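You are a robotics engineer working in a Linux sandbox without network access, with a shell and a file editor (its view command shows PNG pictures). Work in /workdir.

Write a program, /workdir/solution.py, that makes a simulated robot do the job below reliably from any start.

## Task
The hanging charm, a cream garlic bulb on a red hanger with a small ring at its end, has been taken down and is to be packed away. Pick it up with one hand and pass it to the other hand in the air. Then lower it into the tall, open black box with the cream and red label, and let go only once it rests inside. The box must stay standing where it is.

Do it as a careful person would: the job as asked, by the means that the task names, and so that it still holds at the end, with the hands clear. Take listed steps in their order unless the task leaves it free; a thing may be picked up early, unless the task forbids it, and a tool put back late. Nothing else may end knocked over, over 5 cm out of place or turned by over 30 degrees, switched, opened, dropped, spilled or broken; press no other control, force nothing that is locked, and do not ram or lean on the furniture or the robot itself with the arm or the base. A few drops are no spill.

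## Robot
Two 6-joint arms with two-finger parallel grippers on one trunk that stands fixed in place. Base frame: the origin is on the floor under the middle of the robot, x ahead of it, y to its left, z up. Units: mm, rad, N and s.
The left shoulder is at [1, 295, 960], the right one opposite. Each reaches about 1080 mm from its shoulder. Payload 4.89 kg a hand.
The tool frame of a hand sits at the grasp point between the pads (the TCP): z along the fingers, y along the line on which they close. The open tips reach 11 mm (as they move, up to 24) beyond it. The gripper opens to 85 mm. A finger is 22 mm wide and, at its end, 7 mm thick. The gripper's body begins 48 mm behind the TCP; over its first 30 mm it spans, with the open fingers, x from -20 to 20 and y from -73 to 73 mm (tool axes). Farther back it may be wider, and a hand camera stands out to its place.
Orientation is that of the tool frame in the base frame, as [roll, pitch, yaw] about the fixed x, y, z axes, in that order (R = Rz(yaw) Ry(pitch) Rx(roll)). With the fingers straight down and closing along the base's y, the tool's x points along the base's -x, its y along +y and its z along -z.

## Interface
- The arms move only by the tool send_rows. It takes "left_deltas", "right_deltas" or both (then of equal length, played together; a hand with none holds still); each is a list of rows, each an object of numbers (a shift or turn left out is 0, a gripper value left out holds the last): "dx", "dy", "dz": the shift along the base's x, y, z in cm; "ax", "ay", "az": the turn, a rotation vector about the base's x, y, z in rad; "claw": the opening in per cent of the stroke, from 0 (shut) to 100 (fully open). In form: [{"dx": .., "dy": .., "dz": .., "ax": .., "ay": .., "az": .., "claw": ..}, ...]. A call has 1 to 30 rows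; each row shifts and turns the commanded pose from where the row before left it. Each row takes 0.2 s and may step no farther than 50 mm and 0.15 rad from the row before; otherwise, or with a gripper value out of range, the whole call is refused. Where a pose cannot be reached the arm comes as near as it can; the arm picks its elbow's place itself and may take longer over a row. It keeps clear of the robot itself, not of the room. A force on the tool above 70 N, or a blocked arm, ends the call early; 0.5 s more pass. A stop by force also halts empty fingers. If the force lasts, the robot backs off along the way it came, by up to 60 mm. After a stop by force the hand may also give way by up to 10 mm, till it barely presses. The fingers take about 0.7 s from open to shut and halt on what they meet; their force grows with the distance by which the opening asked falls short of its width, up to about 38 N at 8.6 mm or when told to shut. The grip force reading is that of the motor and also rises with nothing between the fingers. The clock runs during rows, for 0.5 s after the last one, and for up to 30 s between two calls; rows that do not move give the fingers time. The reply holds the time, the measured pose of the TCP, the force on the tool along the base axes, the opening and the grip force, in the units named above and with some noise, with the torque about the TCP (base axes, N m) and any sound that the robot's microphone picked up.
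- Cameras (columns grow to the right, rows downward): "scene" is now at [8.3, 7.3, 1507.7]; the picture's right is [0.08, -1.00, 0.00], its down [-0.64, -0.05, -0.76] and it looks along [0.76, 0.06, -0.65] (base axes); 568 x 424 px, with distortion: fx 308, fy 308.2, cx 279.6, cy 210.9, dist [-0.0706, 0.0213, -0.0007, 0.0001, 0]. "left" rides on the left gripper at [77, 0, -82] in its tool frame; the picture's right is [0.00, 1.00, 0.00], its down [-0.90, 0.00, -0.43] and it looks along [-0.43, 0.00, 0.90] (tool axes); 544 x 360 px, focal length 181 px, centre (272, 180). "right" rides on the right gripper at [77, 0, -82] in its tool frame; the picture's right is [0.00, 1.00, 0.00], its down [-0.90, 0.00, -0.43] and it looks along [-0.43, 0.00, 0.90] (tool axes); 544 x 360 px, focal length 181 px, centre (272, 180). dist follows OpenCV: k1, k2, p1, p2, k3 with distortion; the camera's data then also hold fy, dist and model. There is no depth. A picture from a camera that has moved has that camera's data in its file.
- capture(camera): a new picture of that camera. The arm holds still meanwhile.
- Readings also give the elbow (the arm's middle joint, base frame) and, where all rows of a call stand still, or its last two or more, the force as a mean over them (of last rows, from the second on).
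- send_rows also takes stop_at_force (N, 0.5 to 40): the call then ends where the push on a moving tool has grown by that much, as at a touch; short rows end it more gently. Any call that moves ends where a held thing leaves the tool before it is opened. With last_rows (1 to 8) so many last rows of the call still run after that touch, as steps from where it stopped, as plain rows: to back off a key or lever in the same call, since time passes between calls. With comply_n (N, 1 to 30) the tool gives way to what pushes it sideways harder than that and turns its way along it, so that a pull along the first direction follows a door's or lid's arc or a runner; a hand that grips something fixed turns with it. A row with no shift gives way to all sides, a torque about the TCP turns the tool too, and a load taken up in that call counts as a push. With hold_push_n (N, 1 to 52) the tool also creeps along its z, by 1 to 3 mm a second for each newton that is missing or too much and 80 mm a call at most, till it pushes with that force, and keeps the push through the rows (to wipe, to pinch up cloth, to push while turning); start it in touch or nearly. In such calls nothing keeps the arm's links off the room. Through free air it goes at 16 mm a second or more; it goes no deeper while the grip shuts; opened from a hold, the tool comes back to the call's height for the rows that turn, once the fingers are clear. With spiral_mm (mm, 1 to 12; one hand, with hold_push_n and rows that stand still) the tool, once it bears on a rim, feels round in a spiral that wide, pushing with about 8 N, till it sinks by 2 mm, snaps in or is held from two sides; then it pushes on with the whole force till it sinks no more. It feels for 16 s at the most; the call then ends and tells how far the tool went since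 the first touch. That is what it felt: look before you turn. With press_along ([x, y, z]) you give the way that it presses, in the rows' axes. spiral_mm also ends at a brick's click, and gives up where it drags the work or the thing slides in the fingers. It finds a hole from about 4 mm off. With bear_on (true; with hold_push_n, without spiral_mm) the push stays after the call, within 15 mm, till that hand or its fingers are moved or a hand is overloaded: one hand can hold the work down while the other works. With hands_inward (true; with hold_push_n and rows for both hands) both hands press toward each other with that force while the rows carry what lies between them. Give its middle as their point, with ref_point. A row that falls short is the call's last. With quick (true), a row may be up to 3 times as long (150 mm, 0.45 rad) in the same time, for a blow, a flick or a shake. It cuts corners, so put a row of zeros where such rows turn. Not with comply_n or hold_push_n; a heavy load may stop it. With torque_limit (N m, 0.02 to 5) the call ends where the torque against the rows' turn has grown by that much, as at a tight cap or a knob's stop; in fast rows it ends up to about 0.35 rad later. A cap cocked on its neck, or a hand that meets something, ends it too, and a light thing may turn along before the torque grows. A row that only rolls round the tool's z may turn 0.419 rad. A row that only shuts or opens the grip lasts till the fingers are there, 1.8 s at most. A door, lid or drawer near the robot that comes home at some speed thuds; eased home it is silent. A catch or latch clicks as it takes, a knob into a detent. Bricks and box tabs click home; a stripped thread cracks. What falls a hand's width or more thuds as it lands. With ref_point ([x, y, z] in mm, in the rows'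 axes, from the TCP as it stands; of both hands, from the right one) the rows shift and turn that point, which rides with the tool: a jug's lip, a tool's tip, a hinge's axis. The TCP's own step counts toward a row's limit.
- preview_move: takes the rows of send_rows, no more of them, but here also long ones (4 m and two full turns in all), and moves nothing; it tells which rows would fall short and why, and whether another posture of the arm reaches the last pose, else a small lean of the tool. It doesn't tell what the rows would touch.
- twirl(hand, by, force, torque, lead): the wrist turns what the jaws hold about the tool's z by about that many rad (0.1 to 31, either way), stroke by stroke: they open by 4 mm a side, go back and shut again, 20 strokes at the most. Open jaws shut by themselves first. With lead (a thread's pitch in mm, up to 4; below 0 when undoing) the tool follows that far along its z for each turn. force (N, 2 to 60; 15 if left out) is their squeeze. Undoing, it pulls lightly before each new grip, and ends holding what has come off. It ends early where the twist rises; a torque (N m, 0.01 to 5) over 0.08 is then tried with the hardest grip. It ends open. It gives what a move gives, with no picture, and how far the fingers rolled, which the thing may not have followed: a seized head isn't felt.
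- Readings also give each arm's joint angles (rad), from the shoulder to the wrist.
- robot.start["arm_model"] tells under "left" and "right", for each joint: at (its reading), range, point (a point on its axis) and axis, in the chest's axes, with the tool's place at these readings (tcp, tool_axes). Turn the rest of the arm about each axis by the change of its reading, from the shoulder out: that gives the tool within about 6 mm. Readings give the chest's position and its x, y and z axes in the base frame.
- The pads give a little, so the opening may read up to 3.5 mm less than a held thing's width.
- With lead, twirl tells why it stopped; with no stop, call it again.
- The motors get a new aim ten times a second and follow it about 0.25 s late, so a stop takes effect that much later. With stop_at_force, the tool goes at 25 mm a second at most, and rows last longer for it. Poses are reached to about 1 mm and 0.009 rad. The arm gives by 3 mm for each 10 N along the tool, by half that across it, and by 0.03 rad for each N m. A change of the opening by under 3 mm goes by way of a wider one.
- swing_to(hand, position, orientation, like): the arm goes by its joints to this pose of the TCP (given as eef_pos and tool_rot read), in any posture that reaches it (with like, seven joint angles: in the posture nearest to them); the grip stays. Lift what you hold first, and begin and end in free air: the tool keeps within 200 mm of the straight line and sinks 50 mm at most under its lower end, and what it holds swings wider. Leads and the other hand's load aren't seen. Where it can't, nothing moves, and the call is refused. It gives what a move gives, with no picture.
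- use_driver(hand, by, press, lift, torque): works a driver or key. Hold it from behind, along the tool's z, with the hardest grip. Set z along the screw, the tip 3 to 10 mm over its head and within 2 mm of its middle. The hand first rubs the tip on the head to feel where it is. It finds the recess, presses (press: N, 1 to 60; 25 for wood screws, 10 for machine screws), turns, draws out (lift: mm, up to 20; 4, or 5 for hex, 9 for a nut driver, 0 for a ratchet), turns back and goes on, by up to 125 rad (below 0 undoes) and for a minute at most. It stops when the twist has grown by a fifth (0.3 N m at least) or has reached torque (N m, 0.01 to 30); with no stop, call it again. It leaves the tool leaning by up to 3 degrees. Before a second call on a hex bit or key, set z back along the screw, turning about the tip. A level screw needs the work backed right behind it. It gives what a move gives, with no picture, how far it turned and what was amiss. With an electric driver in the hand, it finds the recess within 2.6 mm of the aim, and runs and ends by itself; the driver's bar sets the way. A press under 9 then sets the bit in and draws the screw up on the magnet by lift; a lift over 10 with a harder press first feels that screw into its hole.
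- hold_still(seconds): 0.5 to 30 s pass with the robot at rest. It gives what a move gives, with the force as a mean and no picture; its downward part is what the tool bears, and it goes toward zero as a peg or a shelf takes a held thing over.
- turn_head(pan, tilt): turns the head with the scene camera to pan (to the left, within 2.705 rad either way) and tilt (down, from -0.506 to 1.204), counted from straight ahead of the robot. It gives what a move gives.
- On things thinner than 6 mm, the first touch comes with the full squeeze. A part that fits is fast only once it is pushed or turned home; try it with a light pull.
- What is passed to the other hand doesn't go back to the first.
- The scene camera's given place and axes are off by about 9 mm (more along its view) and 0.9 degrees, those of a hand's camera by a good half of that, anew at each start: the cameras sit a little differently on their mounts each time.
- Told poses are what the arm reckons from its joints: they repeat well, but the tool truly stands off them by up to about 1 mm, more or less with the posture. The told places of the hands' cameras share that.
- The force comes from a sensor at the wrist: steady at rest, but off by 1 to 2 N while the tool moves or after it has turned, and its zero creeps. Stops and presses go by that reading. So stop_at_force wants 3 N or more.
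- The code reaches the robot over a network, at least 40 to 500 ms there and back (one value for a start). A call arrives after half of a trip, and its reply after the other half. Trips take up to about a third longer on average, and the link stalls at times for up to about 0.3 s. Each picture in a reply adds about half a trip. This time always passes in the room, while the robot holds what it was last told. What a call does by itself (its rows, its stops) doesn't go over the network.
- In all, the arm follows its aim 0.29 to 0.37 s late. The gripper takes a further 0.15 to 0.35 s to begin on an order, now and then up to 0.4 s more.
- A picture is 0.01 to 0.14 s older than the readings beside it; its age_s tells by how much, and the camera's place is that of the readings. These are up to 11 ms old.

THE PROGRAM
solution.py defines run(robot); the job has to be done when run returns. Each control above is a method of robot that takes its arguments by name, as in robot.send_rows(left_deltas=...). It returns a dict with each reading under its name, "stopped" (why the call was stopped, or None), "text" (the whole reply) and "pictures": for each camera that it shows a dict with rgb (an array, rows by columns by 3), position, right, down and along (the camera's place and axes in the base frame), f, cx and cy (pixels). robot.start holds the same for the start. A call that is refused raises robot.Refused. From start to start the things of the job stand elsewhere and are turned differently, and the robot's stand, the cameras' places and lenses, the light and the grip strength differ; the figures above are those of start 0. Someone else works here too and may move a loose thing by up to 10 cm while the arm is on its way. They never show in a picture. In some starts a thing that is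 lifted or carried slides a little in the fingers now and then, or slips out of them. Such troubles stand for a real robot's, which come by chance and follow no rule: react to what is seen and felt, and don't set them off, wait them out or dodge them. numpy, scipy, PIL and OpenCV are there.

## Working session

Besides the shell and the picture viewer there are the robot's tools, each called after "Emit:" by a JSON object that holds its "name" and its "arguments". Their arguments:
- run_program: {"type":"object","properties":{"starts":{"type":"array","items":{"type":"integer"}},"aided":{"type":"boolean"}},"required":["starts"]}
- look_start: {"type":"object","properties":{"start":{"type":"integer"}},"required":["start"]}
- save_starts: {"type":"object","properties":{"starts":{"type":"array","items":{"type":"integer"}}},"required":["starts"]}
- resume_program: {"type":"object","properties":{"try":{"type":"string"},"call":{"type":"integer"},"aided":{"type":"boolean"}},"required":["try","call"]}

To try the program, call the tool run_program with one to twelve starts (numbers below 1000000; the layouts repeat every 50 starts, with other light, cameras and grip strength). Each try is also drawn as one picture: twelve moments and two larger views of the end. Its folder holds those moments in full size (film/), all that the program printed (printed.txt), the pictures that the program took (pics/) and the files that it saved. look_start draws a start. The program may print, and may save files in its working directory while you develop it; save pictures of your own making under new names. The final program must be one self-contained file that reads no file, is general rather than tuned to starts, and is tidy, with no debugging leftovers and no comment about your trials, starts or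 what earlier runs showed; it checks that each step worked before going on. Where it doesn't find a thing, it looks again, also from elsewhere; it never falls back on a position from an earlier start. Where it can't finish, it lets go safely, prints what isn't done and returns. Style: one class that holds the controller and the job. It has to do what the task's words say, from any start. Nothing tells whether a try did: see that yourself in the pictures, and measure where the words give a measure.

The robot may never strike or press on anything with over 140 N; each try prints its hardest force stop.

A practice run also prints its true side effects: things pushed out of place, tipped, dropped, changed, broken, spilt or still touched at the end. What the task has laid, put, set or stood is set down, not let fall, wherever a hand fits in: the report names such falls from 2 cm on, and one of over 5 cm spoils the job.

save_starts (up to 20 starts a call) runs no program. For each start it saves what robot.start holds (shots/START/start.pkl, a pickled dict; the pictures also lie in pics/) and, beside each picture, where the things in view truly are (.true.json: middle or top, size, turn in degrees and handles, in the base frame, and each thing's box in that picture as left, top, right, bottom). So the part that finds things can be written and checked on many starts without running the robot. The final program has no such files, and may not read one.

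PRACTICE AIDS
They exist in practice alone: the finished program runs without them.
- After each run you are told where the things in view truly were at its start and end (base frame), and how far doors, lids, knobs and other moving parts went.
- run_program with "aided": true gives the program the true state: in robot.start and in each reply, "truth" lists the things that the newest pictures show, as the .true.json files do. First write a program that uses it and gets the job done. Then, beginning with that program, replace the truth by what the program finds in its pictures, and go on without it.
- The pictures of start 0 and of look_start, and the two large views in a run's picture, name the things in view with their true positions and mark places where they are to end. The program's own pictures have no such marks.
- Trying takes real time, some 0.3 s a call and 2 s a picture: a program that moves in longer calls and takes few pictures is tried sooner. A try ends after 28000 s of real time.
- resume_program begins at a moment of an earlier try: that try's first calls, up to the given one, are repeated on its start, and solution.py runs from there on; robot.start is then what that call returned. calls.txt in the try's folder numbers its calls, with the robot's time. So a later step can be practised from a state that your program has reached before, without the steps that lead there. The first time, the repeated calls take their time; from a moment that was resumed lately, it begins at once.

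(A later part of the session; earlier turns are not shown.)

```bash
cd /workdir/dev; ls; cat build.sh; grep -n "KNOT_TO\|has shifted in the hand" p*.py
```

```text
base.py
build.sh
cal.pkl
dbg.py
ds.py
e1.py
e10.py
e2.py
e3.py
e4.py
e5.py
e6.py
e7.py
e8.py
e9.py
ed.py
hook.py
kin.py
lib.py
mont.py
p0_head.py
p1_cam.py
p2_find.py
p3_move.py
p4_plan.py
p5_job.py
reach.py
s.sh
sim.py
t1.py
t10.py
t11.py
t12.py
t13.py
t14.py
t15.py
t16.py
t17.py
t2.py
t3.py
t4.py
t5.py
t6.py
t7.py
t8.py
t9.py
vis.py
whole.py
#!/bin/bash
cd /workdir/dev
if [ "$1" = final ]; then cat p[0-9]_*.py | grep -v '#D$' > ../solution.py; else cat p[0-9]_*.py dbg.py $1 > ../solution.py; fi
python3 -m py_compile ../solution.py && wc -l ../solution.py
p0_head.py:30:    RED_FROM, KNOT_AT, KNOT_TO, RED_TO = 40.0, 66.0, 88.0, 120.5
p5_job.py:85:                raise RuntimeError("the charm has shifted in the hand")
```

```bash
cd /workdir/dev; cat p0_head.py p1_cam.py p2_find.py
```

```text
"""Pick up the garlic charm, pass it to the other hand and stand it in the black box.

Lengths are in mm and angles in rad. A tool pose is (position, rotation matrix) in the base
frame. A charm pose is (foot of the bulb, unit axis toward the ring). A box pose is (x, y, yaw).
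"""
from itertools import combinations, product

import cv2
import numpy as np
from scipy.optimize import least_squares
from scipy.spatial import ConvexHull, KDTree
from scipy.spatial.transform import Rotation, Slerp


class CharmPacker:
    """Controller and job. A step that cannot be done raises RuntimeError."""

    HANDS = ("left", "right")
    OTHER = {"left": "right", "right": "left"}
    SIDE = {"left": 1.0, "right": -1.0}
    ACROSS, UP = np.eye(3)[1:]  # the y and z axes of any frame
    STROKE = 85.0
    CAMERA = np.array([77.0, 0.0, -82.0])  # a hand's camera, in its tool frame
    FAR = 5000.0  # farther than anything in the room
    # The balls that cover upper arm, elbow, forearm and two wrist links: how many, and their radii.
    ARM_BALLS, ARM_RADII = (4, 3, 7, 3, 3), (60, 65, 55, 55, 52)

    # The charm, along its axis from the foot of the bulb.
    BULB_AT, BULB_RADIUS = 17.0, 22.0
    RED_FROM, KNOT_AT, KNOT_TO, RED_TO = 40.0, 66.0, 88.0, 120.5
    STEM_AT, RING_AT = 104.0, 131.0
    DROOP = -0.13  # the slope of that axis when the charm lies on its side
    # Grips: the place on the axis, the least and most width when held, the opening beforehand.
    GRIPS = {"bulb": (BULB_AT, 36.0, 50.0, 66.0), "stem": (STEM_AT, 4.5, 8.8, 34.0)}
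    PINCH = np.array([2.5, 0.0, 15.0])  # where the pads hold the stem, in the tool frame
    RELEASE = 9.0  # by how much the fingers open inside the box
    # The box.
    BOX_HALF = np.array([42.0, 44.5])
    BOX_HEIGHT, BOX_WALL = 125.0, 3.5
    HALFWAY = 55.0  # from this far above the box's floor the charm goes straight down
    STOW_REACH = 975.0  # up to this far from its shoulder a hand can stand the charm in the box
    # The part of the room that the arms can work in: x from, x to, y from, y to.
    AREA = (560.0, 1160.0, -660.0, 660.0)
    # Left-hand poses that overlook it: x, y, height over the counter, azimuth, lean, yaw.
    LOOKOUTS = ((720, 170, 340, 0.0, 0.18, 0.0), (800, 150, 240, -0.18, 0.8, 2.45),
                (780, 260, 250, -1.05, 0.6, 1.2), (760, 420, 300, 0.0, 0.35, 0.0),
                (900, 200, 260, -0.3, 0.9, 1.3))
    ASIDE = 3  # the one of them that is out of the other arm's way
    # By how much a path may bulge: ahead, toward the arm's own side, up.
    DETOURS = ((0, 0, 0), (0, 0, 40), (-10, 40, 70), (-50, 0, 0), (-50, 0, 80), (-60, 80, 30),
               (-120, 0, 140), (-140, 140, 80), (-260, 140, 100))

    def __init__(self, robot):
        self.robot = robot
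        self.state = robot.start
        self.arms = {hand: self.read_arm(hand) for hand in self.HANDS}
        self.mounts = {hand: np.zeros(6) for hand in self.HANDS}
        self.random = np.random.default_rng(0)
        self.top = None  # height of the counter
        self.bare = None  # points at which the bare counter was seen
        self.box = None
        self.box_views = []  # views of the box where it stands now
        self.charm = None  # its pose while no hand holds it
        self.held = None  # (hand, foot, axis), the last two in that hand's tool frame
        self.taker = None  # the hand that the charm has been passed to
        self.way_back = None  # (hand, pose, opening) for a hand that has gone in close
        self.set_in = None  # the box's pose when the charm was let go, resting on its floor
        self.packed = False  # the charm has been seen inside the standing box
        self.setbacks = 0  # how many steps in a row have failed

    # ------------------------------------------------------------------ geometry

    @staticmethod
    def unit(v):
        return v / np.maximum(np.linalg.norm(v, axis=-1, keepdims=True), 1e-9)

    @staticmethod
    def turn(axis, angle):
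        """Rotation matrices about unit axes."""
        return Rotation.from_rotvec(np.asarray(angle, float)[..., None] * axis).as_matrix()

    @staticmethod
    def apply(rot, v):
        return np.einsum("...ij,...j->...i", rot, v)

    @staticmethod
    def heading(azimuth, rise=0.0):
        azimuth, rise = np.broadcast_arrays(azimuth, rise)
        return np.stack([np.cos(azimuth) * np.cos(rise), np.sin(azimuth) * np.cos(rise),
                         np.sin(rise)], -1)

    @staticmethod
    def choices(*ranges):
        """All combinations of the given values, as one flat array for each range."""
        return [a.ravel() for a in np.meshgrid(*ranges, indexing="ij")]

    def attitude(self, azimuth, lean, yaw):
        """Fingers down, turned by yaw, then leant so that they point toward azimuth."""
        tip = self.turn(self.heading(azimuth - np.pi / 2), lean)
        return tip @ self.turn(self.UP, yaw) @ np.diag([-1.0, 1.0, -1.0])

    def hand_parts(self, width):
        """The hand as convex groups of balls (x, y, z, radius) in its tool frame, pads first."""
        y = width / 2 + 7.5
        z = np.sqrt(57.5 ** 2 - (y - 13.2) ** 2) - 77.5
        swing = 0.67 - 0.8 * width / self.STROKE
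        knuckle = (30.6 + 31.8 * np.cos(swing), 31.8 * np.sin(swing) - 83.5)
        links = [((y - 3.8, z + 10), (y - 3.8, z + 41.5), 3.7, 8.3),
                 ((y, z), (y, z + 19), 7.0, 5.0),
                 ((y, z), (y + 18, z - 6.5), 6.0, 9.0),
                 ((y, z), (13.2, -77.5), 6.5, 14.5),
                 ((y + 18, z - 6.5), knuckle, 6.5, 9.0)]
        parts = [np.array([(x, side * b, c, radius) for b, c in np.linspace(start, end, 5)
                           for x in (-half, 0, half)])
                 for start, end, radius, half in links for side in (-1, 1)]
        palm = [(0, b, -72 - abs(b) / 4, 23) for b in (-40, -15, 15, 40)]
        wrist = [(0, 0, c, 45 if c > -220 else 52) for c in range(-125, -280, -30)]
        plug = [(-42, b, c, 18) for b in (-12, 12) for c in (-94, -112)]
        camera = [(83, 0, -97, 22), (54, 0, -112, 14)]
        return parts + [np.array(part, float) for part in (palm, wrist, plug, camera)]

    def box_corners(self, box, inset=0.0):
        """The four lower corners, then the four upper ones; box may be a stack of poses."""
        signs = np.array([(1, 1), (-1, 1), (-1, -1), (1, -1)] * 2)
        heights = self.top + np.repeat([0, self.BOX_HEIGHT], 4)
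        local = np.c_[signs * (self.BOX_HALF - inset), heights]
        rot = self.turn(self.UP, box[..., 2])
        return self.apply(rot[..., None, :, :], local) + (box * [1, 1, 0])[..., None, :]

    # ------------------------------------------------------------------ arms

    def pose(self, hand):
        rot = Rotation.from_euler("xyz", self.state[hand + "_tool_rot"]).as_matrix()
        return np.array(self.state[hand + "_eef_pos"], float), rot

    def width(self, hand):
        return float(np.clip(self.state[hand + "_width"], 0, self.STROKE))

    def shoulder(self, hand):
        return self.arms[hand]["points"][0]

    def read_arm(self, hand):
        """The arm's axes, points on them and tool pose in the base frame, all joints at zero."""
        model = self.state["arm_model"][hand]
        chest, origin = np.array(self.state["chest axes"]), np.array(self.state["chest position"])
        real = np.linalg.norm(model["axis"], axis=1) > 0.5
        arm = {"axes": self.unit(np.array(model["axis"])[real] @ chest),
               "points": np.array(model["point"])[real] @ chest + origin,
               "tcp": model["tcp"] @ chest + origin,
               "rot": (model["tool_axes"] @ chest).T}
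        arm = self.forward(arm, -np.array(model["at"])[real])
        return dict(arm, limits=np.array(model["range"])[real])

    def forward(self, arm, angles):
        """The arm after each joint has turned by its angle."""
        rot, shift, axes, points = np.eye(3), np.zeros(3), [], []
        for axis, point, angle in zip(arm["axes"], arm["points"], angles):
            axes.append(rot @ axis)
            points.append(rot @ point + shift)
            step = self.turn(axis, angle)
            rot, shift = rot @ step, shift + rot @ (point - step @ point)
        return {"axes": np.array(axes), "points": np.array(points),
                "tcp": rot @ arm["tcp"] + shift, "rot": rot @ arm["rot"]}

    def inverse(self, hand, pos, rot):
        """Elbow-up joint angles for a stack of poses, and points along the links."""
        axes, points, tcp = (self.arms[hand][key] for key in ("axes", "points", "tcp"))
        side, fingers = self.SIDE[hand], rot[..., 2]
        upper, fore = np.diff(points[1:4, 2])
        offset, link = abs(points[4, 1] - points[0, 1]), points[5, 0] - points[4, 0]
        wrist = pos - abs(tcp[1] - points[4, 1]) * fingers - points[0]
        spread = np.maximum(np.hypot(wrist[..., 0], wrist[..., 1]), offset)
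        bearing = np.arctan2(wrist[..., 1], wrist[..., 0]) + side * np.arcsin(offset / spread)
        ahead, inward = self.heading(bearing), self.heading(bearing - side * np.pi / 2)
        fifth = self.unit(side * np.cross(inward, fingers))
        end = wrist - link * fifth - offset * inward
        out, high = np.sum(end * ahead, -1), end[..., 2]
        bend = (out ** 2 + high ** 2 - upper ** 2 - fore ** 2) / (2 * upper * fore)
        elbow = np.arccos(np.clip(bend, -1, 1))
        shoulder = np.arctan2(out, high) - np.arctan2(fore * np.sin(elbow),
                                                      upper + fore * np.cos(elbow))
        pitch = shoulder + elbow + np.arctan2(fifth[..., 2], np.sum(fifth * ahead, -1))
        sweep = np.arccos(np.clip(np.sum(inward * fingers, -1), -1, 1))
        roll = np.arctan2(-side * np.sum(fifth * rot[..., 1], -1), -np.sum(fifth * rot[..., 0], -1))
        angles = np.stack([-side * bearing, shoulder, elbow, pitch, sweep, roll], -1)
        bent = upper * (np.sin(shoulder)[..., None] * ahead + np.cos(shoulder)[..., None] * self.UP)
        step = offset * inward
        links = [(0.4 * bent + step, 0.85 * bent + step), (bent + 1.1 * step, bent),
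                 (0.85 * bent + 0.15 * end, end), (end - 0.3 * step, end + 0.5 * step),
                 (wrist - 1.35 * link * fifth, wrist - 0.4 * link * fifth)]
        centres = [np.linspace(*ends, count, axis=-2) for ends, count in zip(links, self.ARM_BALLS)]
        return angles, points[0] + np.concatenate(centres, -2)

    def slack(self, hand, pos, rot):
        """How far (rad) poses are from a stretched arm, a folded wrist or a joint's end."""
        angles = self.inverse(hand, pos, rot)[0]
        low, high = self.arms[hand]["limits"].T
        ends = np.minimum(angles - low, high - angles).min(-1)
        wrist = np.minimum(angles[..., 4], np.pi - angles[..., 4])
        return np.minimum.reduce([2 * (ends - 0.04), angles[..., 2] - 0.18, wrist - 0.25])

    # ------------------------------------------------------------------ cameras

    def look(self):
        """New views from the cameras of both hands."""
        return [self.make_view(hand, self.robot.capture(camera=hand)["pictures"][hand])
                for hand in self.HANDS]

    def make_view(self, hand, picture):
        """A picture with its camera and the poses of both hands."""
        view = {"hand": hand, "rgb": np.asarray(picture["rgb"], np.float32), "f": picture["f"],
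                "centre": np.array([picture["cx"], picture["cy"]]) - 0.5,
                "place": np.array(picture["position"], float),
                "axes": np.array([picture[key] for key in ("right", "down", "along")], float).T,
                "hands": {h: (*self.pose(h), self.width(h)) for h in self.HANDS}}
        if self.bare is None:
            self.mask_hands(view, 14)
        else:
            self.develop(view)
        return view

    def develop(self, view):
        """Add maps of lightness and redness, both measured against the counter's colour."""
        self.mask_hands(view, 3)
        pixels = self.project(view, self.bare[None])
        colours = self.sample(view["rgb"], pixels)[self.sample(view["free"], pixels) > 0.99]
        counter = (colours if len(colours) > 30 else view["rgb"][view["free"] > 0])
        view["tone"] = view["rgb"] / np.maximum(np.median(counter, 0), 10)
        red, green, blue = cv2.split(view["tone"])
        view["light"] = np.clip(np.maximum(1.25 * red - 0.25 * blue, 0.5 * red), 0, 0.8)
        view["red"] = np.clip(((red - green) / (red + 0.15) - 0.08) / 0.32, 0, 1)

    def eye(self, view):
        """Place and axes of a view's camera, corrected for how it sits on its mount."""
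        mount = self.mounts[view["hand"]]
        return (view["place"] + view["axes"] @ mount[:3],
                view["axes"] @ Rotation.from_rotvec(mount[3:]).as_matrix())

    def project(self, view, points):
        place, axes = self.eye(view)
        local = (points - place) @ axes
        return view["centre"] + view["f"] * local[..., :2] / np.maximum(local[..., 2:], 2.0)

    def rays(self, view, pixels):
        flat = (pixels - view["centre"]) / view["f"]
        local = np.concatenate([flat, np.ones_like(flat[..., :1])], -1)
        return self.unit(local @ self.eye(view)[1].T)

    def ground(self, view, pixels, height):
        """Where the rays through these pixels meet a level plane."""
        place, rays = self.eye(view)[0], self.rays(view, pixels)
        return place + rays * (height - place[2]) / np.minimum(rays[..., 2:], -1e-3)

    @staticmethod
    def sample(image, pixels):
        """Image values at a two-dimensional array of pixels; zero outside the picture."""
        pixels = np.clip(pixels, -9, 9999).astype(np.float32)
        return cv2.remap(image, pixels, None, cv2.INTER_LINEAR)

    def depth_map(self, view, solids):
        """How far each pixel can see, past convex solids that are given by their corners."""
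        place, axes = self.eye(view)
        depth = np.full(view["rgb"].shape[:2], self.FAR, np.float32)
        ranges = [np.linalg.norm(corners.mean(0) - place) for corners in solids]
        for k in np.argsort(ranges)[::-1]:
            corners = solids[k][(solids[k] - place) @ axes[:, 2] > 8]
            if len(corners) > 2:
                hull = cv2.convexHull(np.round(self.project(view, corners)).astype(np.int32))
                cv2.fillConvexPoly(depth, hull, float(ranges[k]))
        return depth

    def mask_hands(self, view, margin):
        """Note in a view how far off the hands are, and which pixels show neither."""
        cube, solids = 0.8 * np.array(list(product((-1, 1), repeat=3))), []
        for hand, (pos, rot, width) in view["hands"].items():
            parts = self.hand_parts(width)
            for part in parts[:-3] if hand == view["hand"] else parts:
                corners = part[:, None, :3] + part[:, None, 3:] * cube
                solids.append(corners.reshape(-1, 3) @ rot.T + pos)
        view["depth"] = self.depth_map(view, solids)
        view["free"] = cv2.erode(np.float32(view["depth"] == self.FAR), None, iterations=margin)
< truncated lines 282-334 >
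...p.r_[cell * (shift - reach + half), 0]))
            if len(pairs) > 3:
                first, second = np.swapaxes(pairs, 0, 1)
                matches.append((one, self.project(one, first), two, self.project(two, second)))
        return matches

    def calibrate(self, views):
        """Fit the camera mounts and the counter's height so that all views of it agree."""
        def misfit(x):
            self.mounts, self.top = {"left": x[:6], "right": x[6:12]}, x[12]
            gaps = np.concatenate([self.ground(a, p, self.top) - self.ground(b, q, self.top)
                                   for a, p, b, q in matches])[:, :2]
            gaps /= (1 + np.sum(gaps ** 2, 1, keepdims=True)) ** 0.25
            return np.r_[gaps.ravel(), x[:12] / spread]

        spread = np.tile([4.0, 4.0, 8.0, 0.007, 0.007, 0.007], 2)
        for search in (32, 8):
            matches = self.match_grain(views, search)
            if sum(len(match[1]) for match in matches) < 40:
                raise RuntimeError("the counter could not be measured")
            start = np.r_[self.mounts["left"], self.mounts["right"], self.top]
            misfit(least_squares(misfit, start, x_scale=np.r_[spread, 3.0], max_nfev=20).x)
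        first = np.concatenate([self.ground(a, p, self.top) for a, p, _, _ in matches])
        second = np.concatenate([self.ground(b, q, self.top) for _, _, b, q in matches])
        self.bare = first[np.linalg.norm(first - second, axis=1) < 1.5]
        for view in views:
            self.develop(view)

    # ------------------------------------------------------------------ finding things

    def climb(self, score, seeds, step, rounds=12):
        """The best-scoring parameters near some seeds, by sampling round the best so far."""
        crowd = np.atleast_2d(seeds)
        for k in range(rounds):
            best = crowd[np.argsort(-score(crowd))[:16]]
            noise = self.random.normal(size=(160, crowd.shape[1])) * step * 0.75 ** k
            one, two, three = best[self.random.integers(len(best), size=(3, 160))]
            crowd = np.r_[best, one + 0.5 * (two - three) + noise]
        scores = score(crowd)
        return crowd[scores.argmax()], scores.max()

    @staticmethod
    def peaks(response, grid, count, radius):
        """The grid points of the highest separate peaks of a map."""
        tops = response >= cv2.dilate(response, None, iterations=radius)
        return grid[tops][np.argsort(-response[tops])[:count]]

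    def box_edges(self, view, boxes, gap):
        """For box poses: contrast across foot, sides and mouth, and the share of these in view."""
        place, nxt = self.eye(view)[0], [1, 2, 3, 0]
        foot, rim = np.split(self.box_corners(boxes), 2, 1)
        mouth = self.box_corners(boxes, self.BOX_WALL)[:, 4:]
        walls = (foot + foot[:, nxt]) / 2
        facing = np.sum((place - walls) * (walls - walls.mean(1, keepdims=True)), -1) > 0
        shown = np.c_[facing, facing != np.roll(facing, 1, 1), place[2] > rim[..., 2] + 30]
        ends = np.hstack([foot, foot, mouth]), np.hstack([foot[:, nxt], rim, mouth[:, nxt]])
        pixels = self.project(view, np.linspace(*ends, 10, axis=2)[:, :, 1:-1])
        middles = np.stack([(foot + rim).mean(1) / 2] * 8 + [rim.mean(1)] * 4, 1)
        normal = self.unit(np.gradient(pixels, axis=2))[..., ::-1] * [1, -1]
        outward = pixels - self.project(view, middles)[:, :, None]
        normal *= np.sign(np.sum(normal * outward, -1, keepdims=True))
        outer, inner = ((pixels + (step - 0.3) * normal).reshape(len(boxes), -1, 2)
                        for step in (gap, -gap))
        seen = np.minimum(self.sample(view["free"], outer), self.sample(view["free"], inner)) > 0.99
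        weight = seen * np.repeat(shown, 8, 1) / 64
        light = cv2.GaussianBlur(view["light"], None, 0.55 * gap)
        contrast = self.sample(light, outer) - self.sample(light, inner)
        return np.sum(weight * contrast, 1), weight.sum(1)

    def box_contrast(self, views, box):
        """The mean contrast along the outline of a box pose, and how much of it the views show."""
        total, seen = np.sum([self.box_edges(view, box[None], 3.0) for view in views], 0)[:, 0]
        return total / max(seen, 1e-3), seen

    def fit_box(self, views, near):
        """The box pose near a spot that fits the views best, with its score; None if none fits."""
        def contrast(gap):
            return lambda boxes: sum(self.box_edges(view, boxes, gap)[0] for view in views)

        shifts, yaws = np.arange(-24, 25, 8.0), np.arange(0, 1.5, 0.2)
        seeds = np.stack(self.choices(near[0] + shifts, near[1] + shifts, yaws), -1)
        box = self.climb(contrast(4.0), seeds, [4, 4, 0.1], 4)[0]
        fits = [self.climb(contrast(1.5), box + [0, 0, yaw], [1.5, 1.5, 0.03], 7)
                for yaw in (0, np.pi / 2)]
        box, score = max(fits, key=lambda fit: fit[1])
        mean, seen = self.box_contrast(views, box)
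        self.dbg = mean, seen  #D
        return (box, score) if seen > 0.7 and mean > 0.2 else None

    def find_box(self, views):
        """The pose of the tall dark thing with the box's outline, or None."""
        layers = []
        for height in (15, 50, 85, 115):
            grid, light, seen = self.plane(self.top + height, 5.0), 0.3, 0.5
            for view in views:
                pixels = self.project(view, grid)
                light = light + self.sample(view["light"] * view["free"], pixels)
                seen = seen + self.sample(view["free"], pixels)
            layers.append(light / seen)
        light = np.max(layers, 0)
        response = cv2.blur(light, (33, 33)) - 1.5 * cv2.blur(light, (15, 15))
        spots = list(self.peaks(response, grid, 3, 10)) + ([] if self.box is None else [self.box])
        fits = [self.fit_box(views, spot) for spot in spots]
        return max(filter(None, fits), key=lambda fit: fit[1], default=(None,))[0]

    def hanger_probes(self):
        """Pairs of points just inside and just outside the red hanger's outline.

        Each is a place on the axis, and a step from there along and across the axis's image.
        """
        pairs = [((s, 0, side * inner), (s, 0, side * outer))
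                 for places, inner, outer in (((48, 56, 62, 68, 74, 81), 3.5, 12.5),
                                              ((93, 104, 107, 110, 113, 116), 1.5, 4.8))
                 for s in places for side in (-1, 1)]
        pairs += [((s - 3 * way, way * (3 - gap), across), (s - 3 * way, way * (3 + gap), across))
                  for s, way in ((self.RED_FROM, -1), (self.RED_TO, 1))
                  for gap in (1.5, 2.5, 4) for across in (-1, 1)]
        return np.swapaxes(pairs, 0, 1)

    def charm_evidence(self, view, depth, foot, axis):
        """For charm poses: how well the hanger fits, how well the bulb does, the share in view."""
        place = self.eye(view)[0]

        def probe(image, points):
            pixels = self.project(view, points)
            seen = self.sample(depth, pixels) > np.linalg.norm(points - place, axis=-1)
            return self.sample(image, pixels), seen

        def beside(points, along, radius):
            """Whether points show clear of the ball at this place on the axis."""
            miss = np.cross(self.unit(points - place), foot + along * axis - place)
            return np.clip((np.linalg.norm(miss, axis=-1) - radius) / 2, 0, 1)

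        def mean(values, weights):
            return np.mean(values * weights, 1) / (0.85 * weights.mean(1) + 0.15)

        foot, axis = foot[:, None], axis[:, None]
        middle = foot + self.BULB_AT * axis
        across = self.unit(np.cross(axis, middle - place))
        onward = np.cross(self.unit(foot + 80 * axis - place), across)
        points = [foot + p[:, :1] * axis + p[:, 1:2] * onward + p[:, 2:] * across
                  for p in self.hanger_probes()]
        (inner, seen), (outer, _) = (probe(view["red"], p) for p in points)
        clear = seen * np.min([beside(points[1], s, 10) for s in (54, 66, 78)], 0)
        hanger = mean(inner - outer, clear)

        angle = np.linspace(0.9, 2 * np.pi - 0.9, 26)[:, None]
        to_neck = np.cross(self.unit(middle - place), across)
        normal = np.cos(angle) * to_neck + np.sin(angle) * across
        polar = np.sum(normal * axis, -1, keepdims=True) * axis
        edge = self.BULB_RADIUS ** 2 * (normal - polar) + self.BULB_AT ** 2 * polar
        edge = middle + edge / np.sqrt(np.sum(edge * normal, -1, keepdims=True))
        gap = 0.7 + np.linalg.norm(middle - place, axis=-1, keepdims=True) / view["f"]
        (outer, free), (inner, _), (core, _) = (probe(view["tone"], edge + k * gap * normal)
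                                                for k in (1, -1, -3))
        step = np.abs(outer - inner).mean(-1) - np.abs(inner - core).mean(-1)
        return hanger, mean(np.tanh(4 * step) * (core[..., 1] > 0.4), free), clear.mean(1)

    def fit_charm(self, views, feet, axes, penalty):
        """The charm pose that fits the views best, starting from some guesses, with its score."""
        def decode(x):
            axis = self.unit(x[..., 3:] - x[..., :3])
            return (x[..., :3] + x[..., 3:]) / 2 - 60 * axis, axis

        def evidence(x):
            return np.array([self.charm_evidence(v, d, *decode(x)) for v, d in zip(views, depths)])

        def score(x):
            hanger, bulb, _ = evidence(x).sum(0)
            stretch = np.linalg.norm(x[:, 3:] - x[:, :3], axis=1) - 80
            return hanger + 0.5 * bulb - penalty(*decode(x)) - (stretch / 100) ** 2

        solids = [] if self.box is None else [self.box_corners(self.box)]
        depths = [np.minimum(view["depth"], self.depth_map(view, solids)) for view in views]
        best, total = self.climb(score, np.c_[feet + 20 * axes, feet + 100 * axes], 3.0, 14)
        hanger, bulb, seen = evidence(best[None])[..., 0].T
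        self.dbg = np.r_[hanger, bulb, seen]  #D
        fits = min(hanger @ seen / 0.3, (hanger + 0.5 * bulb) @ seen / 0.5) > seen.sum() > 0.35
        return (decode(best), total) if fits else None

    def red_spots(self, views, height, count):
        """The points at a height over the counter where the views agree on a small red thing."""
        grid, red, seen = self.plane(self.top + height, 3.0), 0.0, 0.5
        for view in views:
            free, pixels = view["free"], self.project(view, grid)
            if self.box is not None:
                free = free * (self.depth_map(view, [self.box_corners(self.box)]) == self.FAR)
            steep = self.unit(self.eye(view)[0] - grid)[..., 2] > 0.35
            red = red + steep * self.sample(view["red"] * free, pixels)
            seen = seen + steep * self.sample(free, pixels)
        spot, around = (cv2.GaussianBlur(red / seen, None, size) for size in (3, 12))
        return self.peaks(spot - 2 * around, grid, count, 15)

    def find_charm(self, views):
        """The pose of the charm on the counter, lying or standing on its bulb, or None."""
        def penalty(foot, axis):
            afloat = foot[:, 2] + self.BULB_AT * axis[:, 2] - self.top - self.bulb_height(axis)
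            tilt = np.minimum(abs(axis[:, 2] - self.DROOP), 1 - axis[:, 2])
            return (afloat / 8) ** 2 + (tilt / 0.3) ** 2

        x, y, azimuth = self.choices(*[np.arange(-12, 13, 6.0)] * 2, np.arange(0, np.pi, 0.16))
        shifts = np.c_[x, y, np.zeros_like(x)]
        guesses = [[part[None] for part in self.charm]] if self.charm else []
        for rise, height, count in ((self.DROOP, 15, 3), (1.33, self.KNOT_AT, 1)):
            for spot, half in product(self.red_spots(views, height, count), (0, np.pi)):
                axes = self.heading(azimuth + half, rise)
                guesses.append((spot + shifts - self.KNOT_AT * axes, axes))
        fits = [self.fit_charm(views, feet, axes, penalty) for feet, axes in guesses]
        return max(filter(None, fits), key=lambda fit: fit[1], default=(None,))[0]

    def track_box(self, views):
        """Bring the box's pose up to date; False if the views do not show where it is."""
        mean, seen = (0, 0) if self.box is None else self.box_contrast(views, self.box)
        box = self.find_box(views)
        if box is None:
            if seen > 0.5 and mean < 0.15:
                self.box_views = []
            return seen > 0.4 and mean > 0.27 and bool(self.box_views)
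        if self.box is None or (mean < 0.9 * self.box_contrast(views, box)[0]
                                and np.linalg.norm((box - self.box)[:2]) > 7):
            self.box, self.box_views = box, []
        self.box_views = self.box_views[-8:] + views
        self.box = (self.fit_box(self.box_views, self.box) or [self.box])[0]
        return True

    def track_held(self, views):
        """Bring the charm's pose in the hand up to date; False if the views do not show it."""
        hand, old_foot, old_axis = self.held
        pos, rot = self.pose(hand)
        thickness = np.digitize(self.width(hand), (13, 28))
        grip_at = (self.STEM_AT, self.KNOT_AT, self.BULB_AT)[thickness]
        grip = old_foot + grip_at * old_axis

        def penalty(foot, axis):
            point = (foot + grip_at * axis - pos) @ rot
            off_pads = point - np.clip(point, [-14, 0, -14], [14, 0, 26])
            change = np.sum((point - grip) ** 2 + (60 * (axis @ rot - old_axis)) ** 2, 1)
            return np.sum(off_pads ** 2 / [250, 100, 250], 1) + 0.06 * np.log1p(change / 16)

        x, z, angle = self.choices(np.arange(-12, 13, 4.0), np.arange(-8, 25, 4.0),
                                   np.arange(0, 2 * np.pi, 0.075))
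        axes = np.r_[[old_axis], self.turn(self.ACROSS, angle) @ old_axis]
        feet = np.r_[[grip], np.c_[x, np.zeros_like(x), z]] - grip_at * axes
        fit = self.fit_charm(views, feet @ rot.T + pos, axes @ rot.T, penalty)
        if fit is not None:
            self.take(hand, *fit[0])
        return fit is not None

    def track_lying(self, views):
        """Bring the charm's pose on the counter up to date, and tell how far it has changed."""
        (foot, axis), self.charm = self.charm, self.find_charm(views)
        if self.charm is None:
            return np.inf
        return max(np.linalg.norm(self.charm[0] - foot + s * (self.charm[1] - axis))
                   for s in (self.BULB_AT, self.STEM_AT))

    def seen_in_box(self, views):
        """Whether the red hanger shows through the mouth of the box."""
        mouth, area = self.box_corners(self.box, 2 * self.BOX_WALL)[4:], 0
        for view in views:
            inside = (self.depth_map(view, [mouth]) < self.FAR) & (view["free"] > 0)
            pixel = np.linalg.norm(mouth.mean(0) - view["place"]) / view["f"]
            area = max(area, np.sum(cv2.blur(view["red"], (3, 3))[inside] > 0.4) * pixel ** 2)
        print("red in box", area)  #D
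        return area > 60
```

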